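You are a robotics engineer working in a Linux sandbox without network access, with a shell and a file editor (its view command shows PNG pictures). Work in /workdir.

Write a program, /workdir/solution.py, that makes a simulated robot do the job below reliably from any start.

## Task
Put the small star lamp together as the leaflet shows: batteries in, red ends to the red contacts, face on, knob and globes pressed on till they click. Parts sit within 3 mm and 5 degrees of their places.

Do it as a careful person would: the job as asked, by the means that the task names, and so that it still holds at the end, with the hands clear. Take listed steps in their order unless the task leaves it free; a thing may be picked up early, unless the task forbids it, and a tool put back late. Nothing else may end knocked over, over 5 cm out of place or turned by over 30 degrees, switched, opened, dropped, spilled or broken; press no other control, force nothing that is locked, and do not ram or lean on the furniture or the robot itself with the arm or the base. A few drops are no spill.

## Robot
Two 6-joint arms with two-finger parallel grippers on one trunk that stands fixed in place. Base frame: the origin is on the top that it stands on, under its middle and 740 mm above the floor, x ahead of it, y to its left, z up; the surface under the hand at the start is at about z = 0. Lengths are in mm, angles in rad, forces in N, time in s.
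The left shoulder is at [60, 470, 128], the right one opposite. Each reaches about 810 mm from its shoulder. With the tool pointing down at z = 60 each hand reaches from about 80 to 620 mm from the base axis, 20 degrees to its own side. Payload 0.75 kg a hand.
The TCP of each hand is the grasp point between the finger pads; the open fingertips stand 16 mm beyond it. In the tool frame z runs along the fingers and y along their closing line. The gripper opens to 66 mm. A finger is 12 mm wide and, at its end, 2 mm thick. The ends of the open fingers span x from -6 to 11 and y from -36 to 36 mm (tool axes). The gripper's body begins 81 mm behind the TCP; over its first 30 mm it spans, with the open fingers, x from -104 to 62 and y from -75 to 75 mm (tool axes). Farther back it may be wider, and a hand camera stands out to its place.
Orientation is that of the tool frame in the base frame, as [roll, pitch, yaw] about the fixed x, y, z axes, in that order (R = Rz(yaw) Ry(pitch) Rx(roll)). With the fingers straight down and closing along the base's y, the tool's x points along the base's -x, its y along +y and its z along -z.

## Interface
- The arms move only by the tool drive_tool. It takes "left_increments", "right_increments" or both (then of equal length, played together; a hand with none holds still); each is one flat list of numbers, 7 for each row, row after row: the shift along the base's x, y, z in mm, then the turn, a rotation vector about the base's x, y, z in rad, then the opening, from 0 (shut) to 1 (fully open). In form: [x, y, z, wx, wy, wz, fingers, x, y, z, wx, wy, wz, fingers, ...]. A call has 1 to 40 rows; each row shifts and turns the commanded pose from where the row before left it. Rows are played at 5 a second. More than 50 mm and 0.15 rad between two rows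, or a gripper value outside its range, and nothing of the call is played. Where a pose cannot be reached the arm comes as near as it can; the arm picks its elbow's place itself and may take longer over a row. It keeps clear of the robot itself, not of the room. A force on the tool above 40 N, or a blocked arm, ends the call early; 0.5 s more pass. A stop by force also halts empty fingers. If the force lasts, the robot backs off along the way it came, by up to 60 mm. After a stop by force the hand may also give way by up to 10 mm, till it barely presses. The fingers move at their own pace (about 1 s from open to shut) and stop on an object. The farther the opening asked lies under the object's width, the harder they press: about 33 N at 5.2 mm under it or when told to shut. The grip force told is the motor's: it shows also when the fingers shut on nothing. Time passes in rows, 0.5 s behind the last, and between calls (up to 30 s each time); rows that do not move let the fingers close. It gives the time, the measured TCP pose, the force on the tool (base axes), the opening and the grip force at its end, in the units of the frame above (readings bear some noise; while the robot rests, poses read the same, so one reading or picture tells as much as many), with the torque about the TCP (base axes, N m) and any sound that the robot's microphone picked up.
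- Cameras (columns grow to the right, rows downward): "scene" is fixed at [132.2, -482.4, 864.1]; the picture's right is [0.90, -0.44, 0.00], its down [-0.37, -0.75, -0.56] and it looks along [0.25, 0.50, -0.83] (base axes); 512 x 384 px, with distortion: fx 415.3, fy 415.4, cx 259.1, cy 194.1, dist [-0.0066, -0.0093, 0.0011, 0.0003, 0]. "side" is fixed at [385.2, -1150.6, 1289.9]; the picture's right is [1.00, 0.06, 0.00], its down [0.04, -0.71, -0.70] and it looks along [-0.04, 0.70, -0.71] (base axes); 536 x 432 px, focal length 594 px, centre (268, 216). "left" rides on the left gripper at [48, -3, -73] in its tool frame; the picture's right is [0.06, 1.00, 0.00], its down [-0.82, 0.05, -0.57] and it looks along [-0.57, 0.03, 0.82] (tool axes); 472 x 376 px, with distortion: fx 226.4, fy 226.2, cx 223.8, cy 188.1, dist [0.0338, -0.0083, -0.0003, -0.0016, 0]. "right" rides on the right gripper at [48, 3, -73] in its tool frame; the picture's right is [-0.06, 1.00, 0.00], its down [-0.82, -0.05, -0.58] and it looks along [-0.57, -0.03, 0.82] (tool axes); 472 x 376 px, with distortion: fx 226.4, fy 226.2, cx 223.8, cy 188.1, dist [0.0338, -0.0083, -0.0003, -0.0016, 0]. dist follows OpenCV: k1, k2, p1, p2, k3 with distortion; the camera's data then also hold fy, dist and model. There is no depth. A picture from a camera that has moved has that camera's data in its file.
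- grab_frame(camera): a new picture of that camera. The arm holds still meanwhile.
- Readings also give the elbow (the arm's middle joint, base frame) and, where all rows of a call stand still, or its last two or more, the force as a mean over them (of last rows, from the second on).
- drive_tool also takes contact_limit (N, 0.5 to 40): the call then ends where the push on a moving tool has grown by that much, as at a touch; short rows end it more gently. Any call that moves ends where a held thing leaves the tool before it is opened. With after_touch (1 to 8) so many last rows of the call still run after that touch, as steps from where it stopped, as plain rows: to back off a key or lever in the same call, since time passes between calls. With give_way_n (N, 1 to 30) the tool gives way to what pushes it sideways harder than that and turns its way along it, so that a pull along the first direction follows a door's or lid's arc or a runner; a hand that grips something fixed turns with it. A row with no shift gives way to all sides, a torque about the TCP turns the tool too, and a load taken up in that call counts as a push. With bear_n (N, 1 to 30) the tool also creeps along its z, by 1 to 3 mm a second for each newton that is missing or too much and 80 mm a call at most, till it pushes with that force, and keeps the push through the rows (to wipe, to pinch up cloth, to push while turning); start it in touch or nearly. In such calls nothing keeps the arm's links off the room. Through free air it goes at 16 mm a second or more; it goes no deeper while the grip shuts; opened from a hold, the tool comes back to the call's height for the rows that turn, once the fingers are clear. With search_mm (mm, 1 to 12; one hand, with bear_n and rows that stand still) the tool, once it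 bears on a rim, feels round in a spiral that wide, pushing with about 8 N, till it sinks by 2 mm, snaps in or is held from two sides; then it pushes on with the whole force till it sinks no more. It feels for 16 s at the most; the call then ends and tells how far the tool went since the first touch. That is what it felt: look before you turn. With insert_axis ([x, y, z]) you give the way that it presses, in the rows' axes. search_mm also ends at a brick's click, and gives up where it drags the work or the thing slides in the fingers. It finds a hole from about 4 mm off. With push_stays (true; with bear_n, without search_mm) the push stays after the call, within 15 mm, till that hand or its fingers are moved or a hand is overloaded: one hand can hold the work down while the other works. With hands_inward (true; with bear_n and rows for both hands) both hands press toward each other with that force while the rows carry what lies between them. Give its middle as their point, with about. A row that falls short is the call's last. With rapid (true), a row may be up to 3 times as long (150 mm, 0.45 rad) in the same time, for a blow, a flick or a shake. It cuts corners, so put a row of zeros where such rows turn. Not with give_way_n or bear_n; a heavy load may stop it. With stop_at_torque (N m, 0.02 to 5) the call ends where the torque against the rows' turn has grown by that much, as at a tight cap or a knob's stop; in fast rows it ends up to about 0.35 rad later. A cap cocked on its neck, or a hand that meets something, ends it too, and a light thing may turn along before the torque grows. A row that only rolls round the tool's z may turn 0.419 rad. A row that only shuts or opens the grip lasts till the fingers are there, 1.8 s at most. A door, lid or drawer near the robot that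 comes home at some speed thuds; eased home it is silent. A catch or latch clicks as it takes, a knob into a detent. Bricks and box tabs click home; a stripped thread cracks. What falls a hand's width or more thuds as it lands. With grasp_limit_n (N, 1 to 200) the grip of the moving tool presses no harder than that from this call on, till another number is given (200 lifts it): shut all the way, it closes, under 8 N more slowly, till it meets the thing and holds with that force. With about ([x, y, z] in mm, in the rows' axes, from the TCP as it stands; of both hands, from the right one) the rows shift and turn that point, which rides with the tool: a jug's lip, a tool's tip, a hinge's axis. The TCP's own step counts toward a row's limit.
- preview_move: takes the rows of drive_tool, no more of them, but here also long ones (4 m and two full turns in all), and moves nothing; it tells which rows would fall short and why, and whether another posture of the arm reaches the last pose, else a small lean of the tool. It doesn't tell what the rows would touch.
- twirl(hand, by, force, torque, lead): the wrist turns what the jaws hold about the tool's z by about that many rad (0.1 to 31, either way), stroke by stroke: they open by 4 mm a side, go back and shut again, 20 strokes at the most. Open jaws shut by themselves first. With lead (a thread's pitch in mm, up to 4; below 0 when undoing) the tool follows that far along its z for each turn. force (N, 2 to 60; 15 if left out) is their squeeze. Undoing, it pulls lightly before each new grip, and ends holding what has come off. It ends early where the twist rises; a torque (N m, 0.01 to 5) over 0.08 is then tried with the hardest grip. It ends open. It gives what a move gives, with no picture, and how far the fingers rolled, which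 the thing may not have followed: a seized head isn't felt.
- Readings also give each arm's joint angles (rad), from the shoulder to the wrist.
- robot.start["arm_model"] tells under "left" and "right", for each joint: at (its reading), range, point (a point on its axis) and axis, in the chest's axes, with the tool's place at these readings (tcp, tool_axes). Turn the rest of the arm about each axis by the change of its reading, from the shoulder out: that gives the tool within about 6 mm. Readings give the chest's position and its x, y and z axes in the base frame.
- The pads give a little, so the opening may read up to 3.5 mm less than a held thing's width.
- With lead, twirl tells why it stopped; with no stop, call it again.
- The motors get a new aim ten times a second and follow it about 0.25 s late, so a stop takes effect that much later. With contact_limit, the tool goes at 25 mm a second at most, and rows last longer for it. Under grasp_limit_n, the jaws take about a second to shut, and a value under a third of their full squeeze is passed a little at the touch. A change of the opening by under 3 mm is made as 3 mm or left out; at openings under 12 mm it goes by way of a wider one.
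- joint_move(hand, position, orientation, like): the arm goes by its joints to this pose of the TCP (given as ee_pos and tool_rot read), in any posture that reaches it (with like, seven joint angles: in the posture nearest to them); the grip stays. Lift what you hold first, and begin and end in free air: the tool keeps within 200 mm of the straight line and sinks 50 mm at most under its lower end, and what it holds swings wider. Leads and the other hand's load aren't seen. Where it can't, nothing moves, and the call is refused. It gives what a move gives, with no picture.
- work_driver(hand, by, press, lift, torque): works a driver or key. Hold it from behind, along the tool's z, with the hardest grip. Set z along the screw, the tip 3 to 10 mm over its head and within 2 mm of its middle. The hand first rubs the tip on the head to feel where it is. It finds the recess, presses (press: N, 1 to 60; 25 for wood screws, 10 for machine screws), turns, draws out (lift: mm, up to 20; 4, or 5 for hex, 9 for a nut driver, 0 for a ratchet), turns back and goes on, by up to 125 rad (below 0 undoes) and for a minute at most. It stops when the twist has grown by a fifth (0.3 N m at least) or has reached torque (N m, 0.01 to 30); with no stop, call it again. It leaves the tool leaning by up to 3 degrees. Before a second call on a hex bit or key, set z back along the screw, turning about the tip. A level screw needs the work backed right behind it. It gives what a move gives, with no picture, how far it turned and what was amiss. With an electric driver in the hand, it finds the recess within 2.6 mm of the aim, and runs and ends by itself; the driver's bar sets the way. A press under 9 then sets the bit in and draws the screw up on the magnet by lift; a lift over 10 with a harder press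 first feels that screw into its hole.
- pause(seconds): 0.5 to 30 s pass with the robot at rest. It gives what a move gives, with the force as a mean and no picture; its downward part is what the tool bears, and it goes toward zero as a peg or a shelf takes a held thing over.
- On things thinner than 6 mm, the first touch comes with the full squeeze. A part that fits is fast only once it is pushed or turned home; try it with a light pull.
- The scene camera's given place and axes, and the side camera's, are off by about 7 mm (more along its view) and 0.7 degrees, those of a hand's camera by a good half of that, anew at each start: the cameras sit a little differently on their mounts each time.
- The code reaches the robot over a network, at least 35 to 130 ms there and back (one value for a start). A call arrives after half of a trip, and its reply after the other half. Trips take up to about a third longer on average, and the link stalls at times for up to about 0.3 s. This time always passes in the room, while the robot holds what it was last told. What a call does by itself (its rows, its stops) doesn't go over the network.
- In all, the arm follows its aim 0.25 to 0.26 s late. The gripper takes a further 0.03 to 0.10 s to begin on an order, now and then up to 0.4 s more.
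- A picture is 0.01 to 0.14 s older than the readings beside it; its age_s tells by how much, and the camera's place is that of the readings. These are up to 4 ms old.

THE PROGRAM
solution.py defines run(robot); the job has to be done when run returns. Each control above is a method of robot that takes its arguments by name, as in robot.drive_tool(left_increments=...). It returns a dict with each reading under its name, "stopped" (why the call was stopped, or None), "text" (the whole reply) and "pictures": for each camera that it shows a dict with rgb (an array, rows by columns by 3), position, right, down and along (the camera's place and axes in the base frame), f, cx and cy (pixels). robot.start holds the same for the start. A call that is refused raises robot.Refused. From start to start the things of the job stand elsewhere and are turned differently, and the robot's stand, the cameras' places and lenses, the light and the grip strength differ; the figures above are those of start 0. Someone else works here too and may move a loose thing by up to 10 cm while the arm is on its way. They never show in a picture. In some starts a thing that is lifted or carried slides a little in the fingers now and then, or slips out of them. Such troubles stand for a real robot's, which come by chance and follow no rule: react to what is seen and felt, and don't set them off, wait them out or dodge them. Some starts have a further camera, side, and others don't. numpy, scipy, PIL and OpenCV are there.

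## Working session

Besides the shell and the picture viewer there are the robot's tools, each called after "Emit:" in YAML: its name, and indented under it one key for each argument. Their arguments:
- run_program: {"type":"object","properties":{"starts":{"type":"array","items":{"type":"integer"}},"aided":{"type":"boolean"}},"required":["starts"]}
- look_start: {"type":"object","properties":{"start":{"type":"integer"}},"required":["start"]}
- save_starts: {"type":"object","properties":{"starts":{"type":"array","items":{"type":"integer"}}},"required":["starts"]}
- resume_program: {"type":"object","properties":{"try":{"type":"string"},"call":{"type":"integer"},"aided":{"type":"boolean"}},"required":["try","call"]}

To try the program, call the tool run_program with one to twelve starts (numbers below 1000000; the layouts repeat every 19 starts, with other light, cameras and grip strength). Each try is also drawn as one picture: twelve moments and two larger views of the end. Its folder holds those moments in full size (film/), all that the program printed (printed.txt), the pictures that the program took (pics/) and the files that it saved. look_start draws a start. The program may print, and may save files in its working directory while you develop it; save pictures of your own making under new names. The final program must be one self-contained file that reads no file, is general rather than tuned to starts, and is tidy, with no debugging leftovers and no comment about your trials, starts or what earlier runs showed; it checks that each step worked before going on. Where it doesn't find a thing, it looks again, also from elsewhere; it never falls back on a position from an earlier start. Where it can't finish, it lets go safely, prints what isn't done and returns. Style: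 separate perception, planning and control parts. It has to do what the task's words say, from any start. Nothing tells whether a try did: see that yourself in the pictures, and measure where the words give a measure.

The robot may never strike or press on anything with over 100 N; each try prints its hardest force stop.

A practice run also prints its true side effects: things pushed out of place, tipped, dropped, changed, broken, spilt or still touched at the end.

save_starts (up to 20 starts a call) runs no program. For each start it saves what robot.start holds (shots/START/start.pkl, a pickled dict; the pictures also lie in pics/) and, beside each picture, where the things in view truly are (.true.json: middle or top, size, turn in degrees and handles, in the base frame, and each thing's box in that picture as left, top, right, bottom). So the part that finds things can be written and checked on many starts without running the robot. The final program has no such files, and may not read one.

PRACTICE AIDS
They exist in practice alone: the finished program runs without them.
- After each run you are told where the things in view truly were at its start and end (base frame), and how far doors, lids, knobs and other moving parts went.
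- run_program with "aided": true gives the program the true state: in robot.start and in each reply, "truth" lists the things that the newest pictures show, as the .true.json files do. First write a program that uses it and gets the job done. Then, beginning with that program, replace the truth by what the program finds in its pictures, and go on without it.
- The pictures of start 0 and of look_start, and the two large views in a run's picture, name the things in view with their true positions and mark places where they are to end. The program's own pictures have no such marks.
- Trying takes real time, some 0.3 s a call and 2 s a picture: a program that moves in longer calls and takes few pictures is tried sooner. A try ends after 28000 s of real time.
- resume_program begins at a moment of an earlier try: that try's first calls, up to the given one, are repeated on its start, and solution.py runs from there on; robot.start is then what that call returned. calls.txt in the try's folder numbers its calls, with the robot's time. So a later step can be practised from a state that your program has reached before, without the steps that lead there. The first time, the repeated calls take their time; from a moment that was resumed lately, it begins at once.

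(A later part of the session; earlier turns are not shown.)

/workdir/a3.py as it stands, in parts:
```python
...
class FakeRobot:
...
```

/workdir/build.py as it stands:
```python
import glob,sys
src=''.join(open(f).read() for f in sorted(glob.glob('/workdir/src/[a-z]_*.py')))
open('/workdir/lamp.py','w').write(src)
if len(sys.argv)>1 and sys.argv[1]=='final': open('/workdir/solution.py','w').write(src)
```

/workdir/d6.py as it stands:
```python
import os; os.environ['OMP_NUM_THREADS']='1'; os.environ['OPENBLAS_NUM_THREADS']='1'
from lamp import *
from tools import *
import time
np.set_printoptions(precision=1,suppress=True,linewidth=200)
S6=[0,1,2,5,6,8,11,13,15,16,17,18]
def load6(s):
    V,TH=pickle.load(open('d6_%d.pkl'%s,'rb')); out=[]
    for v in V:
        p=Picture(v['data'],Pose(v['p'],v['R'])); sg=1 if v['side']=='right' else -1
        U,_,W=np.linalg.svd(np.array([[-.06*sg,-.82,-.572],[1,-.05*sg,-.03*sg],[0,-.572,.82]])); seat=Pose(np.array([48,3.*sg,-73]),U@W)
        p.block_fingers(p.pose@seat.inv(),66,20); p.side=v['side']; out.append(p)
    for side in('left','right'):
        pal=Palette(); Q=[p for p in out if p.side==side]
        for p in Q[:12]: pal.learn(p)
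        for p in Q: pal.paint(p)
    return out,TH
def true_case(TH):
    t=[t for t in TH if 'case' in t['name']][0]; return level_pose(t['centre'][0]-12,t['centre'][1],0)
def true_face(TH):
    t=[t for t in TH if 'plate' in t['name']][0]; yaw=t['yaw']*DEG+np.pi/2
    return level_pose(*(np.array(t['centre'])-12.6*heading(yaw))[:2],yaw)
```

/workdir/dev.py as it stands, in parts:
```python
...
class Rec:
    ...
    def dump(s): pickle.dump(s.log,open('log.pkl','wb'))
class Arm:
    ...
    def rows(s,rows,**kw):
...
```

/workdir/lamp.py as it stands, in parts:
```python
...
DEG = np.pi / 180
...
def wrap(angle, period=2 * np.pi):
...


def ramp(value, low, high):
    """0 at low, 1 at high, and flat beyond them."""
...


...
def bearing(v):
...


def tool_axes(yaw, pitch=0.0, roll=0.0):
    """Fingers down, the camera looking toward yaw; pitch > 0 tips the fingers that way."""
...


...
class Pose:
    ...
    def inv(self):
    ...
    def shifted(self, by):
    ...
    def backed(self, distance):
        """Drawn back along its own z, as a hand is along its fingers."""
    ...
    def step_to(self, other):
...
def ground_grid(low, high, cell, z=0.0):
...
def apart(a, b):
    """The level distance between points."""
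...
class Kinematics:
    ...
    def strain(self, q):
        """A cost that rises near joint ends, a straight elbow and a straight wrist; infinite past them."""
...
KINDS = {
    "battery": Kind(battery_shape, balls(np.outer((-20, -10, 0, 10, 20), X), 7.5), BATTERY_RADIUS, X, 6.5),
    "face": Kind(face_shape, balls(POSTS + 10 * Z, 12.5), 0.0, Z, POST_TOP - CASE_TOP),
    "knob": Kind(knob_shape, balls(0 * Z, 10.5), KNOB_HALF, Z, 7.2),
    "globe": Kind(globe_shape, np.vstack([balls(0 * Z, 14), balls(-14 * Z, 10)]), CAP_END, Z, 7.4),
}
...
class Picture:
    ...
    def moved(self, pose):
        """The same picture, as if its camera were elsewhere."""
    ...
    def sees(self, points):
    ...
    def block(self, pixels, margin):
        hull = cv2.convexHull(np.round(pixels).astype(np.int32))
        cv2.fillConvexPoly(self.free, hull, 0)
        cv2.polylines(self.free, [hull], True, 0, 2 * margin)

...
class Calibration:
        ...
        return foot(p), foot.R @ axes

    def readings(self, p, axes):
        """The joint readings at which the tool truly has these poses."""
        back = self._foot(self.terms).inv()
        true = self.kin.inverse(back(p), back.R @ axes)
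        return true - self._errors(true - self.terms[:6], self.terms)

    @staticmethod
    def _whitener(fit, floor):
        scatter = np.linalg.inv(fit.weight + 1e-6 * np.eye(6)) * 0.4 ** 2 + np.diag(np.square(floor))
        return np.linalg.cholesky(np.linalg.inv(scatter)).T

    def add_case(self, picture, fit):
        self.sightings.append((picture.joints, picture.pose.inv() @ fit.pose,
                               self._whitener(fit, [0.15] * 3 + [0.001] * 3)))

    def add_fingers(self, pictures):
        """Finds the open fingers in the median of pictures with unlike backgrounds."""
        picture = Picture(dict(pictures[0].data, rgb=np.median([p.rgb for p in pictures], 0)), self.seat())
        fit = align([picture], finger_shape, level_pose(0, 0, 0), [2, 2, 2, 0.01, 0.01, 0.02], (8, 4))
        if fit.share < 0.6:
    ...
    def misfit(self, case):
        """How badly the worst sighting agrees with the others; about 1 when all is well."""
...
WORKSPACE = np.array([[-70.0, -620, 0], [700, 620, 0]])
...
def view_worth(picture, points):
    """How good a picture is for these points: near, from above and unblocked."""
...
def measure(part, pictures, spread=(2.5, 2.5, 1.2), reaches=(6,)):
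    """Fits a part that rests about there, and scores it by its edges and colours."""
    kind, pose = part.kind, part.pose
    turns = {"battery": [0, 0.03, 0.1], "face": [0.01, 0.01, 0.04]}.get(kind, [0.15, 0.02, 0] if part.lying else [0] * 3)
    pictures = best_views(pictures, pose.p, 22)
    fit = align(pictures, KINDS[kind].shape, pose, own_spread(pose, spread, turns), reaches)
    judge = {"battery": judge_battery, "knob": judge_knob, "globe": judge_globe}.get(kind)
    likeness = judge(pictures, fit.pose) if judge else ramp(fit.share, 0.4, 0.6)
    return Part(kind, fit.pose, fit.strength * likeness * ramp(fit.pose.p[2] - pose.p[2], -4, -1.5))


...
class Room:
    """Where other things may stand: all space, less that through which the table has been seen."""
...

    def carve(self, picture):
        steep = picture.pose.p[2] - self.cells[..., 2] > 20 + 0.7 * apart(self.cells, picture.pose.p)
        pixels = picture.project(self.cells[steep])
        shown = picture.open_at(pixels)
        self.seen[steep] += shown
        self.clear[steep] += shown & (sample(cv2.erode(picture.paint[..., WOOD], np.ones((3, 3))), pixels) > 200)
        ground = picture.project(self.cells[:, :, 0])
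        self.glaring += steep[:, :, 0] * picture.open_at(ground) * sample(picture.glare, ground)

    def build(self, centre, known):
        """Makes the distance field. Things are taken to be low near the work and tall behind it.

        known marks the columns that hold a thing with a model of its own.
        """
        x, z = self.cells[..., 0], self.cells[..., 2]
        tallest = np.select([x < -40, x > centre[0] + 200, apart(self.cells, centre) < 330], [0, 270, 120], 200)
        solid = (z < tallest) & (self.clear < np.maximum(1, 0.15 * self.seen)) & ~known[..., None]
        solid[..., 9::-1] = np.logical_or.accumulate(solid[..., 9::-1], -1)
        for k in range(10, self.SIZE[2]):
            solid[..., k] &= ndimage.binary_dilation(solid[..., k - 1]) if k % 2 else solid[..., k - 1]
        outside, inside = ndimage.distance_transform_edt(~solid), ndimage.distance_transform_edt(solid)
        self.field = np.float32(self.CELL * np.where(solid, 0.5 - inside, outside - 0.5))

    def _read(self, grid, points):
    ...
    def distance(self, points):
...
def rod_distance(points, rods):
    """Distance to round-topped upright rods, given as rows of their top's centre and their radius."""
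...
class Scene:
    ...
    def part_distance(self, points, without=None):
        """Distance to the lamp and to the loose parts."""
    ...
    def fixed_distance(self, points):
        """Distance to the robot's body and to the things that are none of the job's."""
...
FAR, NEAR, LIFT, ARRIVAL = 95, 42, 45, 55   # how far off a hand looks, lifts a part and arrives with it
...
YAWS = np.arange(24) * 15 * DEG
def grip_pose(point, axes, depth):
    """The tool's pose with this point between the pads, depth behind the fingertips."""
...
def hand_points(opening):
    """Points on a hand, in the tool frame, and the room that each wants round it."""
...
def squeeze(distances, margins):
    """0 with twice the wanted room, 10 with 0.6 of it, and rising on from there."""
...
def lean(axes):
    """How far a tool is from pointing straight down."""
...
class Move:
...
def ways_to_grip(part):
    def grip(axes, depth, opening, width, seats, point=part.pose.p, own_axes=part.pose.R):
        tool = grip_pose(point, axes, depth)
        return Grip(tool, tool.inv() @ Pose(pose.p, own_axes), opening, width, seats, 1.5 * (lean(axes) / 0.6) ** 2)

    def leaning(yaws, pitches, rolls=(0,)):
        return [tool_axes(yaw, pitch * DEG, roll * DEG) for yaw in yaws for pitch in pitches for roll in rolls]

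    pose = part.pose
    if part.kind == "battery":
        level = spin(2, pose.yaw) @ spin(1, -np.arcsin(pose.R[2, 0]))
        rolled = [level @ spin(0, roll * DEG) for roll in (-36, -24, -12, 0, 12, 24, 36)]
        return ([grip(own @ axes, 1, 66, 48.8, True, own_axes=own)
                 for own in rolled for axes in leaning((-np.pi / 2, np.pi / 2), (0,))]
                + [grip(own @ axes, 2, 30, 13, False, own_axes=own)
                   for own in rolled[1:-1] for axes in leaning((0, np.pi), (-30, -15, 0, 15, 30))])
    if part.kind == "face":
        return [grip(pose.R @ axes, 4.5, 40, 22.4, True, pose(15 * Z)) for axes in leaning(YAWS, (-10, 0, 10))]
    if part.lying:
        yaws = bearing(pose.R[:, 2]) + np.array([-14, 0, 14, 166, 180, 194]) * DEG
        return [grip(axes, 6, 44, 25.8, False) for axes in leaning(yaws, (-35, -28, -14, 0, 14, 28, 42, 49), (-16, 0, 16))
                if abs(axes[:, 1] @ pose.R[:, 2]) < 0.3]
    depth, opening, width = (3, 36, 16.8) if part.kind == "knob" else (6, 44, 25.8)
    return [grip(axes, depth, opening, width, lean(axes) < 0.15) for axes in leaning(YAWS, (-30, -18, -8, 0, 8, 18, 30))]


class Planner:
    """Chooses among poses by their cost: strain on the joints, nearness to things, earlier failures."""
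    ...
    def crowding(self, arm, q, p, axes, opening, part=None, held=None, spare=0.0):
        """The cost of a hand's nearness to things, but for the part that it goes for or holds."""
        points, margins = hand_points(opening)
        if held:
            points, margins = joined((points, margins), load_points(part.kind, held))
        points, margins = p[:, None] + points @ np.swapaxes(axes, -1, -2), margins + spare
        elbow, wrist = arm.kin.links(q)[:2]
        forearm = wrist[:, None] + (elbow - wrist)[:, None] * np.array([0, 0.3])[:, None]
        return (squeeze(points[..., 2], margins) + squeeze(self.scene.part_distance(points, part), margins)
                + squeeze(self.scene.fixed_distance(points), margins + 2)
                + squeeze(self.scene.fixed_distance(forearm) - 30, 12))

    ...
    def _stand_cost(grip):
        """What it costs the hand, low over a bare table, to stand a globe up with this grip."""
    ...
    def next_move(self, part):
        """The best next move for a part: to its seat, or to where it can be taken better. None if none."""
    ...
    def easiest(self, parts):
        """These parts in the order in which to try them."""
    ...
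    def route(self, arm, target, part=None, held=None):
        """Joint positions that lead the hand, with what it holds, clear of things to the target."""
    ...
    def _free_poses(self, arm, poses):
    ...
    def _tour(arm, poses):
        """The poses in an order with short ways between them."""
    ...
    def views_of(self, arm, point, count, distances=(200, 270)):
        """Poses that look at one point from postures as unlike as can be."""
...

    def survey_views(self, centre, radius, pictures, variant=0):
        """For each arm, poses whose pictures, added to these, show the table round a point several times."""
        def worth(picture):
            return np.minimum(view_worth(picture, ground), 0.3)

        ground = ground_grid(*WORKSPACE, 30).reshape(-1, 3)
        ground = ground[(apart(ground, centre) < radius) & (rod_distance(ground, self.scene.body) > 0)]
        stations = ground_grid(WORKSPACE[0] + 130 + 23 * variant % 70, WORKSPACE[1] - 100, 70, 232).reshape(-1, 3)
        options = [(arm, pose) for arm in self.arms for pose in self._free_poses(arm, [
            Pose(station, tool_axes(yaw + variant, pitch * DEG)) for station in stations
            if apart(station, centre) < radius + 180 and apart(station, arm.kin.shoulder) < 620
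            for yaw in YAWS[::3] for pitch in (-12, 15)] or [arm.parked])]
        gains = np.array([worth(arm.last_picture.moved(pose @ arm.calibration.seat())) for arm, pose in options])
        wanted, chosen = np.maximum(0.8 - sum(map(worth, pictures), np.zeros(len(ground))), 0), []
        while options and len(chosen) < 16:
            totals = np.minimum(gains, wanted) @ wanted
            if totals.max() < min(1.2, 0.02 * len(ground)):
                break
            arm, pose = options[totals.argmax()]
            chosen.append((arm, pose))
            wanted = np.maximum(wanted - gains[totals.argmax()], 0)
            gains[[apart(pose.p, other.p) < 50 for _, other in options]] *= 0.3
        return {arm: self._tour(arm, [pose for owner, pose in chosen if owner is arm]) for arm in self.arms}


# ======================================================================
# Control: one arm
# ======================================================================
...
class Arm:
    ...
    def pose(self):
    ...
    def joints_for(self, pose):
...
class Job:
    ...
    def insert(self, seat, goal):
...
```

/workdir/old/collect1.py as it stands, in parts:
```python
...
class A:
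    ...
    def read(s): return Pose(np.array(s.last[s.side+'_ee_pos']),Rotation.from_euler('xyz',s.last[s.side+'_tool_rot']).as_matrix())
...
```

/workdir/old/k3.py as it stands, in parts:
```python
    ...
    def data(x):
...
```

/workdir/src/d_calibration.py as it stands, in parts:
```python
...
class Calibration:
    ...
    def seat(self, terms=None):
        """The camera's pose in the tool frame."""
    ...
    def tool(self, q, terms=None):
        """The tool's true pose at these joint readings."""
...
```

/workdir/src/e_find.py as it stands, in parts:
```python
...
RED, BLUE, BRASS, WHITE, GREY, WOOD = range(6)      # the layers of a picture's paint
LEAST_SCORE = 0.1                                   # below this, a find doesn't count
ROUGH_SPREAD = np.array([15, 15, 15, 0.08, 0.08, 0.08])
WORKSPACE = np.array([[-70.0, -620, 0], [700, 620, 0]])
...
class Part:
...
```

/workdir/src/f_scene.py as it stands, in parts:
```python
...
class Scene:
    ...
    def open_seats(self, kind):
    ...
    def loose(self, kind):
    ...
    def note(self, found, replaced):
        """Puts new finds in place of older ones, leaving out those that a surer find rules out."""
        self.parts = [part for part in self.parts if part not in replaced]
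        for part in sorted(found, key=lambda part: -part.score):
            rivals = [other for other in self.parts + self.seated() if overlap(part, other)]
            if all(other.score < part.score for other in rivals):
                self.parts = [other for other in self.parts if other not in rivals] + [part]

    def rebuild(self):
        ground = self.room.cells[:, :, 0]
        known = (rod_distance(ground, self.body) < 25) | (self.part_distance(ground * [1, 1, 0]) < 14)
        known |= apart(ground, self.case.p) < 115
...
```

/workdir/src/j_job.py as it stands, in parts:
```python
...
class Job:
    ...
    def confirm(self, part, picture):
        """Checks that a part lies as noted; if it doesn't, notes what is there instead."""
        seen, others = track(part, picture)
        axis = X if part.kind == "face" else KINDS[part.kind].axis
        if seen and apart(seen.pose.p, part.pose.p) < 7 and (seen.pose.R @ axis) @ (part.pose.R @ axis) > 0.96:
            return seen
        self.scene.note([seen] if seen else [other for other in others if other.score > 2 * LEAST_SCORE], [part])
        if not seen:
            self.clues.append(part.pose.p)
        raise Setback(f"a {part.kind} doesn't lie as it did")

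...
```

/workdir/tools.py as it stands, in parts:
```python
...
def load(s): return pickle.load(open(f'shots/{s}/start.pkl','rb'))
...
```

View /workdir/v/a.png

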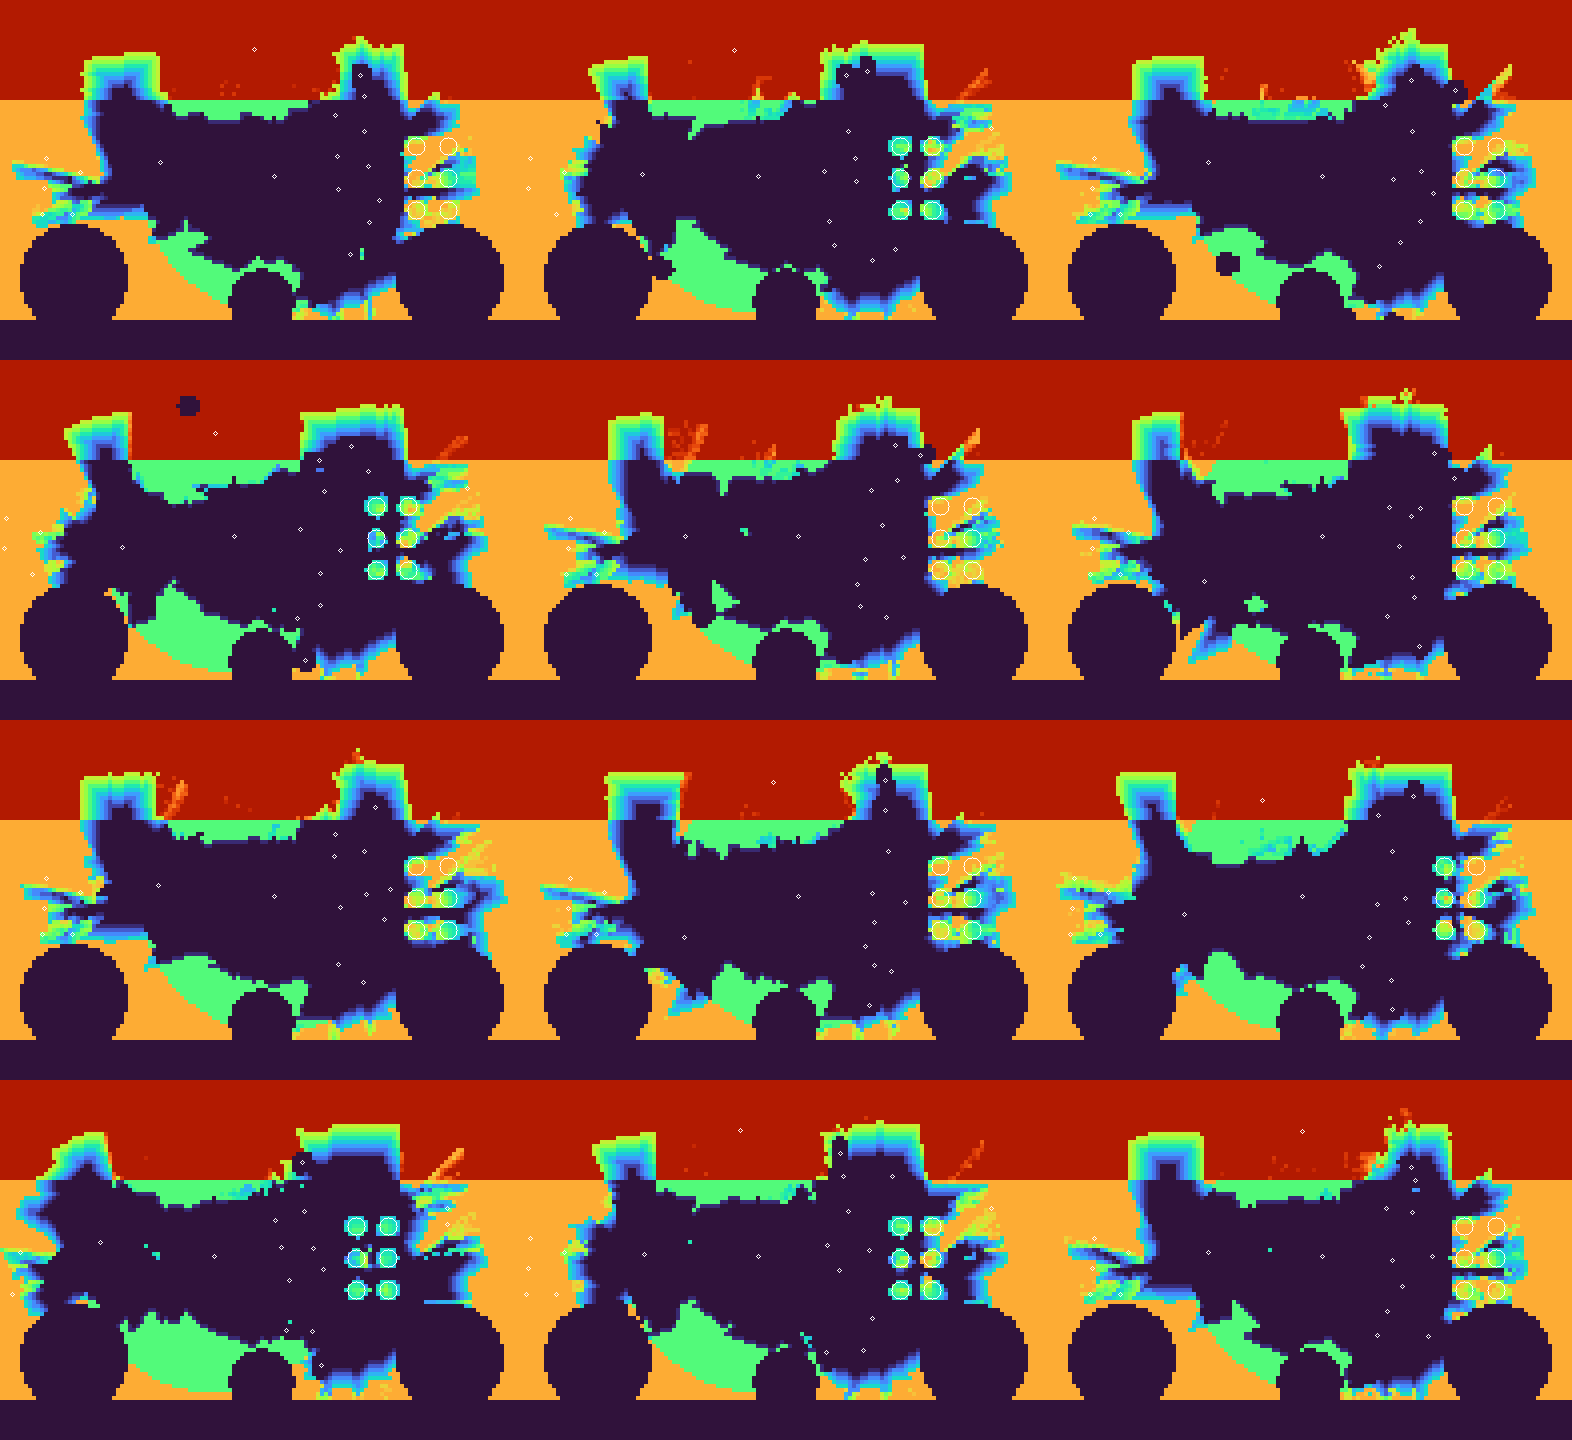

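```bash
cd /workdir && python3 - <<'E'
s=open('src/f_scene.py').read()
s=s.replace('''                self.parts = [other for other in self.parts if other not in rivals] + [part]
''','''                self.parts = [other for other in self.parts if other not in rivals] + [part]
        for kind in KINDS:
            spare = sorted(self.loose(kind), key=lambda part: -part.score)[len(self.open_seats(kind)):]
            self.parts = [part for part in self.parts if part not in spare or part.score > SURE_SCORE]
''')
open('src/f_scene.py','w').write(s)
s=open('src/e_find.py').read()
s=s.replace("LEAST_SCORE = 0.1                                   # below this, a find doesn't count\n","LEAST_SCORE, SURE_SCORE = 0.1, 0.23                 # of a find that counts at all, and of a sure one\n")
open('src/e_find.py','w').write(s)
s=open('src/j_job.py').read()
s=s.replace("2 * LEAST_SCORE","SURE_SCORE")
open('src/j_job.py','w').write(s)
E
python3 build.py; cat > a4.py <<'E'
from a3 import *
class FArm(Arm):
    q=property(lambda s:s._q); width=property(lambda s:s._w)
def ang(R):
    z=R[:,2]; yaw=bearing(-R[:,0]); return '%d/%d'%(yaw/DEG,lean(R)/DEG)
def dry(job):
    sc,pl=job.scene,job.planner
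    for a in job.arms: a.__class__=FArm; a._q=a.joints_for(a.parked); a._w=66
    def go(a,P,*load):
        r=pl.route(a,P,*load); a._q=a.joints_for(P); return 'X' if r is None else str(len(r))
    for kind in Job.ORDER:
        for n in range(25):
            if not sc.open_seats(kind): break
            t0=time.time(); m=None
            for p in pl.easiest(sc.loose(kind)):
                m=pl.next_move(p)
                if m: break
            if not m: print('  NO MOVE',kind,[p.pose.p for p in sc.loose(kind)]); break
            a=m.grip.arm; T=m.goal@m.grip.held.inv(); a._w=m.grip.opening; t1=time.time()
            r=go(a,m.grip.tool.backed(FAR)); a._q=a.joints_for(m.grip.tool.shifted(LIFT*Z)); a._w=m.grip.width; sc.parts.remove(p)
            r+=go(a,T.shifted(55*Z),p,m.grip.held); a._q=a.joints_for(T.backed(NEAR))
            if V or m.grip.cost>5 or 'X' in r or (m.seat and m.cost>6): print('  %s %s %d,%d %s c%.1f -> %s %d,%d %s%s c%.1f r%s %.1f+%.1fs'%(kind,a.side[0],*p.pose.p[:2],ang(m.grip.tool.R),m.grip.cost,'SEAT' if m.seat else 'put',*m.goal.p[:2],ang(T.R),' lying' if Part(kind,m.goal).lying else '',m.cost,r,t1-t0,time.time()-t1))
            if m.seat: m.seat.filled=True
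            else: sc.parts.append(Part(kind,m.goal))
        print('   ',kind,n,'moves',end='')
    print()
if __name__=='__main__':
    V=sys.argv[1]=='v'
    for s in map(int,sys.argv[2:]):
        job,TH=pickle.load(open('job_%d.pkl'%s,'rb')); job.scene.note([],[]); job.scene.rebuild(); print(s); t0=time.time(); dry(job); print('  time %.0f'%(time.time()-t0))
E
python3 a4.py v 0 16
```

```text
0
  battery r 197,-266 33/12 c12.8 -> SEAT 282,-30 0/0 c12.9 r21 0.2+0.0s
  NO MOVE battery [array([ 465.2, -182.9,    7.5])]
    battery 1 moves  face l 337,245 -114/0 c0.1 -> SEAT 303,-30 -149/0 c0.5 r22 0.1+0.1s
    face 1 moves  knob r 515,-256 180/29 c20.3 -> put 190,-180 -30/30 c37.4 r22 0.2+0.1s
  knob r 190,-180 45/0 c0.3 -> SEAT 260,-30 59/0 c0.3 r11 0.1+0.0s
    knob 2 moves  globe r 363,-185 94/27 c15.1 -> put 190,-180 117/49 c29.9 r12 0.6+0.0s
  globe r 190,-180 59/7 c0.1 -> SEAT 303,-30 59/7 c0.2 r11 0.3+0.0s
  globe r 283,-194 -41/27 c18.1 -> put 430,-270 -26/49 c36.5 r12 0.8+0.0s
  globe r 430,-270 135/7 c4.1 -> SEAT 241,-74 59/7 c4.2 r21 0.1+0.0s
  globe r 340,-268 113/14 c0.4 -> put 340,-240 59/14 lying c68.5 r11 0.4+0.0s
  globe r 255,-296 104/27 c1.2 -> put 250,-210 -13/27 lying c42.5 r11 0.3+0.0s
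  globe r 250,-210 166/27 c15.3 -> put 190,-180 131/50 c28.2 r12 0.2+0.0s
  globe r 190,-180 45/0 c0.5 -> SEAT 241,14 75/0 c0.5 r12 0.1+0.0s
  globe r 340,-240 58/0 c0.0 -> put 340,-240 43/0 lying c47.7 r11 0.3+0.0s
  globe r 340,-240 -164/27 c23.3 -> put 220,-240 161/50 c34.7 r12 0.4+0.0s
  globe r 220,-240 29/7 c0.1 -> SEAT 326,-102 59/7 c0.2 r11 0.1+0.0s
  NO MOVE globe [array([ 116.2, -221.6,   12.5]), array([ 569.1, -248.1,   13.7])]
    globe 11 moves
  time 5
16
  battery r 280,-152 116/14 c4.0 -> put 220,0 -15/14 c19.5 r21 0.3+0.0s
  battery l 220,0 74/11 c1.2 -> SEAT 324,120 -180/0 c1.4 r22 0.1+0.0s
  NO MOVE battery [array([130.1, -61. ,   7.9])]
    battery 2 moves  face l 337,394 -8/0 c0.6 -> SEAT 303,120 -45/0 c0.6 r23 0.0+0.1s
    face 1 moves  knob r 404,-33 -165/7 c2.6 -> put 250,0 0/8 c16.7 r12 0.2+0.0s
  knob l 250,0 -75/0 c0.0 -> SEAT 260,120 -60/0 c0.0 r11 0.1+0.0s
    knob 2 moves  globe r 334,-51 -141/27 c3.7 -> put 310,-30 -4/50 c22.8 r12 0.4+0.0s
  globe l 310,-30 -105/7 c0.2 -> SEAT 326,192 -44/7 c0.2 r12 0.3+0.0s
  globe r 255,-66 46/0 c0.2 -> put 250,-60 15/0 lying c26.5 r11 0.7+0.0s
  globe r 250,-60 0/27 c1.5 -> put 220,0 101/50 c15.1 r11 0.3+0.0s
  globe l 220,0 -14/7 c0.2 -> SEAT 241,164 -59/7 c0.3 r12 0.2+0.0s
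  globe r 128,-123 -164/49 c24.2 -> put 250,-60 -40/30 c33.5 r12 0.5+0.0s
  globe l 250,-60 -120/7 c0.2 -> SEAT 326,47 -60/7 c0.3 r11 0.2+0.0s
  globe r 335,-131 139/14 c0.4 -> put 250,-60 -16/14 lying c43.1 r11 0.4+0.0s
  globe r 250,-60 135/27 c17.2 -> put 250,-60 131/50 c28.4 r21 0.2+0.0s
  globe l 250,-60 -120/7 c0.2 -> SEAT 303,120 -60/7 c0.3 r11 0.1+0.0s
  NO MOVE globe [array([  44.2, -149.4,   14. ]), array([ 551.5, -102.5,   13.8])]
    globe 10 moves
  time 5
```

```bash
cd /workdir && cat > a5.py <<'E'
from a4 import *
def why(job,part,n=4,key=None,arm=0):
    sc=job.scene; a=job.arms[arm]; rows=[]
    for w in ways_to_grip(part):
        if key and not key(w): continue
        pts,m=hand_points(w.opening); out=[]
        for P in [w.tool.backed(b) for b in(0,22,55,FAR)]+[w.tool.shifted(LIFT*Z)]:
            q=a.joints_for(P); X_=P(pts); 
            k=np.argmin(sc.fixed_distance(X_)/(m+2))
            out.append((a.kin.strain(q),squeeze(X_[:,2],m),squeeze(sc.part_distance(X_,part),m),squeeze(rod_distance(X_,sc.body),m+2),squeeze(sc.room.distance(X_),m+2),*X_[k]))
        out=np.array(out,float); tot=min(out[:,0].max(),99)+out[:,1:5].sum(1).max(); rows.append((tot,ang(w.tool.R),w.opening,out))
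    rows.sort(key=lambda r:r[0]); print(part.kind,part.pose.p)
    for t,an,o,out in rows[:n]: print('  %.1f'%t,an,o,'strain',out[:,0],'table',out[0,1].round(1),'parts',out[:,2].max().round(1),'body',out[:,3].max().round(1),'room',out[:,4],out[out[:,3:5].max(1).argmax(),5:])
if __name__=='__main__':
    job,TH=pickle.load(open('job_0.pkl','rb')); job.scene.note([],[]); job.scene.rebuild()
    k=job.arms[0].kin; print(k.upper,k.fore,k.hand,k.crook,k.shoulder)
    for p in job.scene.parts:
        if p.kind!='face': why(job,p,3,(lambda w:Planner._stand_cost(w)<10) if p.lying else None)
E
python3 a5.py
```

```text
305.91675338235405 300.0323315911137 199.73655148720277 0.19575540690289306 [  60.  -470.1  128. ]
globe [ 340.8 -268.5   13.7]
  70.8 -66/35 44 strain [0. 0. 0. 0. 0.] table 0.1 parts 0.0 body 0.0 room [66.4 63.8 62.1 70.8 62. ] [ 362.4 -410.3  144.3]
  74.0 99/49 44 strain [0. 0. 0. 0. 0.] table 0.8 parts 0.0 body 0.0 room [43. 52. 67. 74. 43.] [ 364.4 -404.8  138.6]
  74.5 113/42 44 strain [0. 0. 0. 0. 0.] table 0.0 parts 0.0 body 0.0 room [57.9 53.6 57.4 74.5 57.7] [ 355.8 -395.3  154.5]
globe [ 116.2 -221.6   12.5]
  62.5 10/42 44 strain [0. 0. 0. 0. 0.] table 0.0 parts 0.0 body 0.0 room [43.4 61.4 62.5 61.6 53.6] [   3.9 -318.7  160.1]
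  63.6 10/49 44 strain [0. 0. 0. 0. 0.] table 1.1 parts 0.0 body 0.0 room [52.6 62.  61.2 63.6 60.3] [  -6.2 -320.5  137.5]
  64.3 -169/35 44 strain [0. 0. 0. 0. 0.] table 0.3 parts 0.0 body 0.0 room [47.9 58.4 61.8 63.6 64.3] [ -12.2 -301.3  130.4]
globe [ 569.1 -248.1   13.7]
  411.1 -18/27 44 strain [inf inf inf inf inf] table 0.0 parts 0.0 body 0.0 room [191.4 231.5 289.4 312.1 209.8] [ 751.9 -350.   171. ]
  431.2 -4/27 44 strain [inf inf inf inf inf] table 0.0 parts 0.0 body 0.0 room [222.  258.8 332.2 324.7 239.9] [ 752.4 -301.4  135.7]
  434.4 -23/31 44 strain [3.2 5.1 inf inf 3.8] table 25.1 parts 0.0 body 0.0 room [193.5 215.9 281.2 335.4 224.2] [ 699.6 -426.6  153.9]
globe [ 255.9 -296.    13. ]
  69.1 -61/35 44 strain [0. 0. 0. 0. 0.] table 0.2 parts 0.0 body 0.0 room [68.8 64.2 68.6 65.  64.6] [ 370.4 -426.    66.4]
  70.0 118/42 44 strain [0. 0. 0. 0. 0.] table 0.0 parts 0.0 body 0.0 room [49.8 62.1 70.  68.3 51.1] [ 377.5 -428.6  119.1]
  70.1 -61/27 44 strain [0. 0. 0. 0. 0.] table 0.0 parts 0.0 body 0.0 room [68.7 62.5 70.1 69.9 69.5] [ 368.1 -421.6   91.8]
globe [ 283.4 -194.1   14.1]
  17.0 -41/27 44 strain [0. 0. 0. 0. 0.] table 0.0 parts 0.0 body 0.0 room [ 5.6  5.   6.6 17.   1.8] [ 377.4 -352.   187.5]
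  26.8 -50/31 44 strain [0. 0. 0. 0. 0.] table 19.9 parts 6.9 body 0.0 room [0.  0.  0.  0.1 0. ] [ 474.  -197.7  175.9]
  27.5 -64/31 44 strain [0. 0. 0. 0. 0.] table 19.9 parts 1.5 body 0.0 room [ 6.   8.4 13.9 24.   4.7] [ 402.9 -361.2  176.5]
battery [ 197.9 -267.     6.5]
  12.5 33/12 66 strain [0. 0. 0. 0. 0.] table 0.4 parts 1.8 body 0.0 room [10.3  4.   2.6  1.2  7.5] [ 144.  -251.9  114.3]
  15.5 33/24 66 strain [0. 0. 0. 0. 0.] table 2.8 parts 12.4 body 0.0 room [0.3 0.  0.  0.  0.5] [ 248.7 -327.   150.1]
  15.6 122/13 30 strain [0. 0. 0. 0. 0.] table 0.4 parts 0.0 body 0.0 room [13.1 13.3 15.6  1.1  7.6] [ 134.9 -245.7  110.4]
knob [ 515.5 -256.7    5.8]
  18.9 180/29 36 strain [0. 0. 0. 0. 0.] table 13.7 parts 1.6 body 0.0 room [3.6 3.3 2.  2.  8.6] [ 495.6 -181.7  148.3]
  25.6 -165/18 36 strain [4.4 4.5 4.7 4.9 5.3] table 8.5 parts 0.0 body 0.0 room [ 8.4 11.3 20.3 16.5 16.3] [ 472.5 -345.8  193.4]
  26.2 180/18 36 strain [0. 0. 0. 0. 0.] table 8.5 parts 0.0 body 0.0 room [14.5 13.8 21.7 14.  26.2] [ 516.3 -181.7  150.3]
globe [ 363.3 -185.4   13.2]
  5.0 108/27 44 strain [0. 0. 0. 0. 0.] table 0.0 parts 5.0 body 0.0 room [0. 0. 0. 0. 0.] [403.5 -67.1 119.1]
  8.3 108/35 44 strain [0. 0. 0. 0. 0.] table 0.2 parts 8.3 body 0.0 room [0. 0. 0. 0. 0.] [399.7 -55.6 106.1]
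  10.0 122/27 44 strain [0. 0. 0. 0. 0.] table 0.0 parts 10.0 body 0.0 room [0. 0. 0. 0. 0.] [ 418.8 -132.7  108.7]
battery [ 465.2 -182.9    7.5]
  35.5 -55/18 30 strain [0. 0. 0. 0. 0.] table 14.0 parts 0.0 body 0.0 room [21.5 25.3 13.4  6.3 30.1] [ 515.5 -162.7  167.7]
  37.8 -52/28 30 strain [0. 0. 0. 0. 0.] table 1.0 parts 0.0 body 0.0 room [35.8 31.2 27.1 13.  37.8] [ 517.  -127.3  154.6]
  40.7 124/18 30 strain [0. 0. 0. 0. 0.] table 13.0 parts 2.3 body 0.0 room [25.4 20.3  9.9  2.2 28.4] [ 511.6 -157.1  166.1]
```

```bash
cd /workdir && python3 - <<'E'
s=open('src/f_scene.py').read()
a=s.index('    def build(self'); b=s.index('        outside, inside =')
s=s[:a]+'''    def build(self, centre, known):
        """Makes the distance field; known marks the columns that hold a thing with a model of its own.

        What hasn't been seen is taken to be low near the work and tall behind it, and to stand
        upright or lean back on a foot that hides the table.
        """
        x, z = self.cells[..., 0], self.cells[..., 2]
        tallest = np.select([x < -40, x > centre[0] + 200, apart(self.cells, centre) < 330], [0, 270, 120], 160)
        solid = (z < tallest) & (self.clear < np.maximum(1, 0.15 * self.seen)) & ~known[..., None]
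        foot = self.clear[..., 0] <= 0.8 * self.seen[..., 0]
        solid[..., 8::-1] = np.logical_or.accumulate(solid[..., 8::-1], -1) & foot[..., None]
        for k in range(9, self.SIZE[2]):
            solid[..., k] &= solid[..., k - 1] | np.roll(solid[..., k - 1], k % 2, axis=0)
'''+s[b:]
s=s.replace("np.where(solid, 0.5 - inside, outside - 0.5))","np.where(solid, 1 - inside, outside))")
s=s.replace('''        steep = picture.pose.p[2] - self.cells[..., 2] > 20 + 0.7 * apart(self.cells, picture.pose.p)
''','''        steep = self.below(picture, self.cells)
''').replace('''    def carve(self, picture):''','''    @staticmethod
    def below(picture, points):
        """Which points the camera looks down on steeply enough to have the table behind them."""
        return picture.pose.p[2] - points[..., 2] > 20 + 0.7 * apart(points, picture.pose.p)

    def carve(self, picture):''')
open('src/f_scene.py','w').write(s)

s=open('src/e_find.py').read()
s=s.replace('''    return Part(kind, fit.pose, fit.strength * likeness * ramp(fit.pose.p[2] - pose.p[2], -4, -1.5))
''','''    found = Part(kind, fit.pose, fit.strength * likeness * ramp(fit.pose.p[2] - pose.p[2], -4, -1.5))
    if found.floor < 2.2:
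        found.pose = found.pose.shifted(-found.floor * Z)
    return found
''')
open('src/e_find.py','w').write(s)

s=open('src/g_plan.py').read()
s=s.replace('''        tool = grip_pose(point, axes, depth)
''','''        tool = grip_pose(point, axes, depth - sink * np.sin(lean(axes)))
''').replace('''    pose = part.pose
    if part.kind == "battery":''','''    pose, sink = part.pose, 0 if part.kind == "globe" else 4      # a leaning fingertip's corner goes deeper
    if part.kind == "battery":''')
s=s.replace("return [grip(axes, 6, 44, 25.8, False) for axes in leaning(yaws, (-35, -28, -14, 0, 14, 28, 42, 49), (-16, 0, 16))","return [grip(axes, 6, 42, 25.8, False) for axes in leaning(yaws, (-35, -28, -14, 0, 14, 28, 42, 49), (-10, 0, 10))")
s=s.replace("squeeze(self.scene.fixed_distance(points), margins + 2)","squeeze(self.scene.fixed_distance(points), margins + 1)")
a=s.index("    def survey_views(")
s=s[:a]+'''    def survey_views(self, centre, radius, pictures, variant=0):
        """For each arm, poses that add to these pictures until the table round a point, and the air
        over it, have been seen several times."""
        def worth(picture):
            return np.r_[np.minimum(view_worth(picture, ground), 0.3), 0.2 * picture.sees(air) * Room.below(picture, air)]

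        ground = ground_grid(*WORKSPACE, 30).reshape(-1, 3)
        ground = ground[(apart(ground, centre) < radius) & (rod_distance(ground, self.scene.body) > 0)]
        air = ground[::2 if variant == 0 else len(ground)] + 170 * Z
        stations = np.vstack([ground_grid(WORKSPACE[0] + 130 + 23 * variant % 70, WORKSPACE[1] - 100, 70, z).reshape(-1, 3)
                              for z in (215, 370)])
        options = [(arm, pose) for arm in self.arms for pose in self._free_poses(arm, [arm.parked] + [
            Pose(station, tool_axes(yaw + variant, pitch * DEG)) for station in stations
            if apart(station, centre) < radius + 150 and apart(station, arm.kin.shoulder) < 620
            for yaw in YAWS[::3] for pitch in (-15, 15)])]
        gains = np.float32([worth(arm.last_picture.moved(pose @ arm.calibration.seat())) for arm, pose in options])
        wanted = np.r_[np.full(len(ground), 0.8), np.full(len(air), 0.6)] - sum(map(worth, pictures))
        chosen = []
        while options and len(chosen) < 18:
            totals = np.minimum(gains, wanted.clip(0)) @ wanted.clip(0)
            if totals.max() < min(1.5, 0.02 * len(ground)):
                break
            chosen.append(options[totals.argmax()])
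            wanted -= gains[totals.argmax()]
            gains[[np.linalg.norm(pose.p - chosen[-1][1].p) < 50 for _, pose in options]] *= 0.3
        return {arm: self._tour(arm, [pose for owner, pose in chosen if owner is arm]) for arm in self.arms}
'''
open('src/g_plan.py','w').write(s)
E
python3 build.py
cat > devrun.py <<'E'
"""dev wrapper: traces the job and keeps what is needed to look at it afterwards"""
import os; os.environ['OMP_NUM_THREADS']='1'; os.environ['OPENBLAS_NUM_THREADS']='1'
import sys,pickle,time,traceback,resource,builtins,shutil,importlib.util
import numpy as np
np.set_printoptions(precision=1,suppress=True,linewidth=200)
shutil.copy('/workdir/lamp.py','lamp.py'); sys.path.insert(0,os.getcwd())
import lamp
from lamp import *
class Rec:
    def __init__(s,robot): s._r=robot; s.start=robot.start; s.Refused=robot.Refused; s.n=0; s.log=[]; s.last=None
    def __getattr__(s,n):
        f=getattr(s._r,n)
        def g(**kw):
            r=f(**kw); s.n+=1; s.last=r; s.log.append((s.n,n,kw,{k:v for k,v in r.items() if k!='pictures'}))
            if r.get('stopped') or r.get('heard') or (n=='preview_move' and 'every row' not in r['text']): T('  !',n,r.get('stopped'),r.get('heard'),r['text'][:300] if n=='preview_move' else '')
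            return r
        return g
R=None; F=None; LOOKS=[]
def T(*a): print(R.n,*a,file=F,flush=True)
def ang(R_): return '%d/%d'%(bearing(-R_[:,0])/DEG,lean(R_)/DEG)
def pp(p): return '%s(%d,%d,%.1f %s%.2f)'%(p.kind[0],*p.pose.p,'L ' if p.lying else '',p.score) if p else 'None'
def hook(owner,name,before=None,after=None):
    f=getattr(owner,name)
    def g(*a,**k):
        if before: before(*a,**k)
        r=f(*a,**k)
        if after: after(r,*a,**k)
        return r
    setattr(owner,name,g)
def dump_job(job,name):
    keep=[(a.robot,a.last_picture,a.reply) for a in job.arms]
    for a in job.arms: a.robot=None; a.last_picture=None; a.reply={k:v for k,v in a.reply.items() if k!='pictures'}
    import gzip; pickle.dump(job,gzip.open(name,'wb',1))
    for a,k in zip(job.arms,keep): a.robot,a.last_picture,a.reply=k
def play(robot,stop=None):
    global R,F
    R=Rec(robot); F=open('trace.txt','w'); t0=time.time()
    def say(*a): T('>>',*a); builtins.print(R.n,*a)
    lamp.print=say
    hook(Arm,'look',after=lambda r,a:LOOKS.append(dict(n=R.n,side=a.side,p=r.pose.p,R=r.pose.R,q=r.joints,tool=(a.pose.p,a.pose.R),width=a.width,margin=a.mask_margin,data={k:v for k,v in r.data.items() if k!='rgb'})))
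    hook(lamp,'sight_case',after=lambda r,*a:T('  sight %.2f'%r.share))
    hook(Job,'calibrate',after=lambda r,j:T('calibrated',j.scene.case.p,[round(a.calibration.misfit(j.scene.case),1) for a in j.arms]))
    def surveyed(r,j,c,rad,*a):
        T('survey',c,rad,*map(pp,j.scene.parts)); dump_job(j,'survey%d.pkl.gz'%j.surveys)
        if stop=='survey': raise SystemExit
    hook(Job,'survey',after=surveyed)
    hook(Job,'make',before=lambda j,m:T('MOVE',pp(m.part),m.grip.arm.side,ang(m.grip.tool.R),'o%d c%.1f'%(m.grip.opening,m.grip.cost),'-> SEAT' if m.seat else '-> put',m.goal.p,ang((m.goal@m.grip.held.inv()).R),'c%.1f'%m.cost))
    hook(lamp,'track',after=lambda r,p,pic:T('  track',pp(r[0]),r[0].pose.p-p.pose.p if r[0] else '',*map(pp,r[1])))
    m0=lamp.measure
    def measure(part,pics,*a):
        r=m0(part,pics,*a)
        if sys._getframe(1).f_code.co_name in('pick','seat_battery','inspect','check_seats'): T('  measure',pp(r),r.pose.p-part.pose.p)
        return r
    lamp.measure=measure
    hook(lamp,'in_hand',after=lambda r,pic,tool,kind,held,loose:T('  hand','loose' if loose else 'tight',r[0].p,r[0].p-held.p,held.step_to(r[0])[3:]/DEG,'%.2f'%r[1]))
    a0=lamp.align
    def align(pics,shape,pose,*a,**k):
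        r=a0(pics,shape,pose,*a,**k)
        if sys._getframe(2).f_code.co_name=='follow_lamp': T('  lamp',r.pose.p-pose.p,'%.1f %.2f %d'%(wrap(r.pose.yaw-pose.yaw)/DEG,r.share,r.count))
        return r
    lamp.align=align
    hook(Arm,'settle',after=lambda r,a,P,**k:T('  settle',P.step_to(a.pose)[:3],(P.step_to(a.pose)[3:]/DEG)))
    hook(Arm,'set_fingers',after=lambda r,a,o:T('  fingers',o,a.width) if o==0 else None)
    hook(Arm,'press',after=lambda r,a,h,t:T('  press above %.1f'%r,a.snapped))
    hook(Planner,'route',after=lambda r,pl,a,*x:T('  route',a.side,None if r is None else len(r)) if r is None or len(r)>2 else None)
    job=Job(R)
    try: job.run()
    except SystemExit: pass
    except Exception: say(traceback.format_exc()[-1500:])
    finally:
        pickle.dump(dict(log=R.log,looks=LOOKS),open('log.pkl','wb')); dump_job(job,'end.pkl.gz')
        u=resource.getrusage(resource.RUSAGE_SELF); builtins.print('calls',R.n,'pics',len(LOOKS),'cpu %d'%u.ru_utime,'real %d'%(time.time()-t0),'MB',u.ru_maxrss//1024)
E
cat > solution.py <<'E'
import sys; sys.path.insert(0,'/workdir')
import devrun
def run(robot): devrun.play(robot)
E
rm -f job_*.pkl; cat > a6.py <<'E'
from a3 import *
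P,TH=load6(0); job=Job(FakeRobot(0)); sc=job.scene; sc.case=true_case(TH)
for a in job.arms: a.last_picture=[p for p in P if p.side==a.side][0]
t0=time.time()
for a in job.arms: print([(*np.int32(p.p),int(lean(p.R)/DEG)) for p in job.planner.views_of(a,sc.case.p+25*Z,9)].__repr__().replace('np.int32',''),time.time()-t0)
for c,r,v in((sc.case.p,450,0),(np.array([200,-200,0]),190,1),(sc.case.p,230,2)):
    V=job.planner.survey_views(c,r,[],v)
    for a in V: print(a.side,['%d,%d,%d/%d'%(*p.p,bearing(-p.R[:,0])/DEG) for p in V[a]])
    print(time.time()-t0)
import resource; print(resource.getrusage(0).ru_maxrss/1024)
E
python3 a6.py
```

```text
[((299), (-41), (145), 4), ((286), (-146), (173), 42), ((230), (-122), (173), 42), ((192), (18), (171), 34), ((379), (-60), (195), 28), ((353), (-136), (174), 34), ((256), (-134), (176), 42), ((193), (-74), (173), 42), ((262), (7), (133), 25)] 0.022755861282348633
[((299), (-17), (145), 4), ((210), (37), (177), 42), ((256), (74), (177), 42), ((354), (76), (174), 34), ((216), (-45), (194), 28), ((285), (86), (174), 42), ((230), (62), (174), 42), ((182), (-16), (171), 34), ((354), (34), (196), 28)] 0.04401588439941406
right ['130,-210,370/-45', '60,-210,370/0', '130,-140,370/-90', '340,-140,370/-90', '200,-420,370/135', '410,-350,370/135', '410,-280,370/135', '410,-210,370/180', '480,-350,370/180']
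left ['60,140,370/0', '60,210,370/45', '340,140,370/-90', '340,280,370/-135', '410,280,370/-135', '410,210,370/180', '480,350,370/180', '270,70,370/135', '60,280,370/135']
0.5974478721618652
right ['223,-187,370/-32', '223,-257,370/-77', '83,-117,215/-77', '293,-257,215/102', '153,-187,370/-122']
left []
0.7889800071716309
right ['246,-24,215/-65', '316,-94,215/114', '316,-164,370/159', '316,-24,215/-155']
left ['246,46,215/-20', '316,116,215/-155']
1.0288786888122559
350.71484375
```

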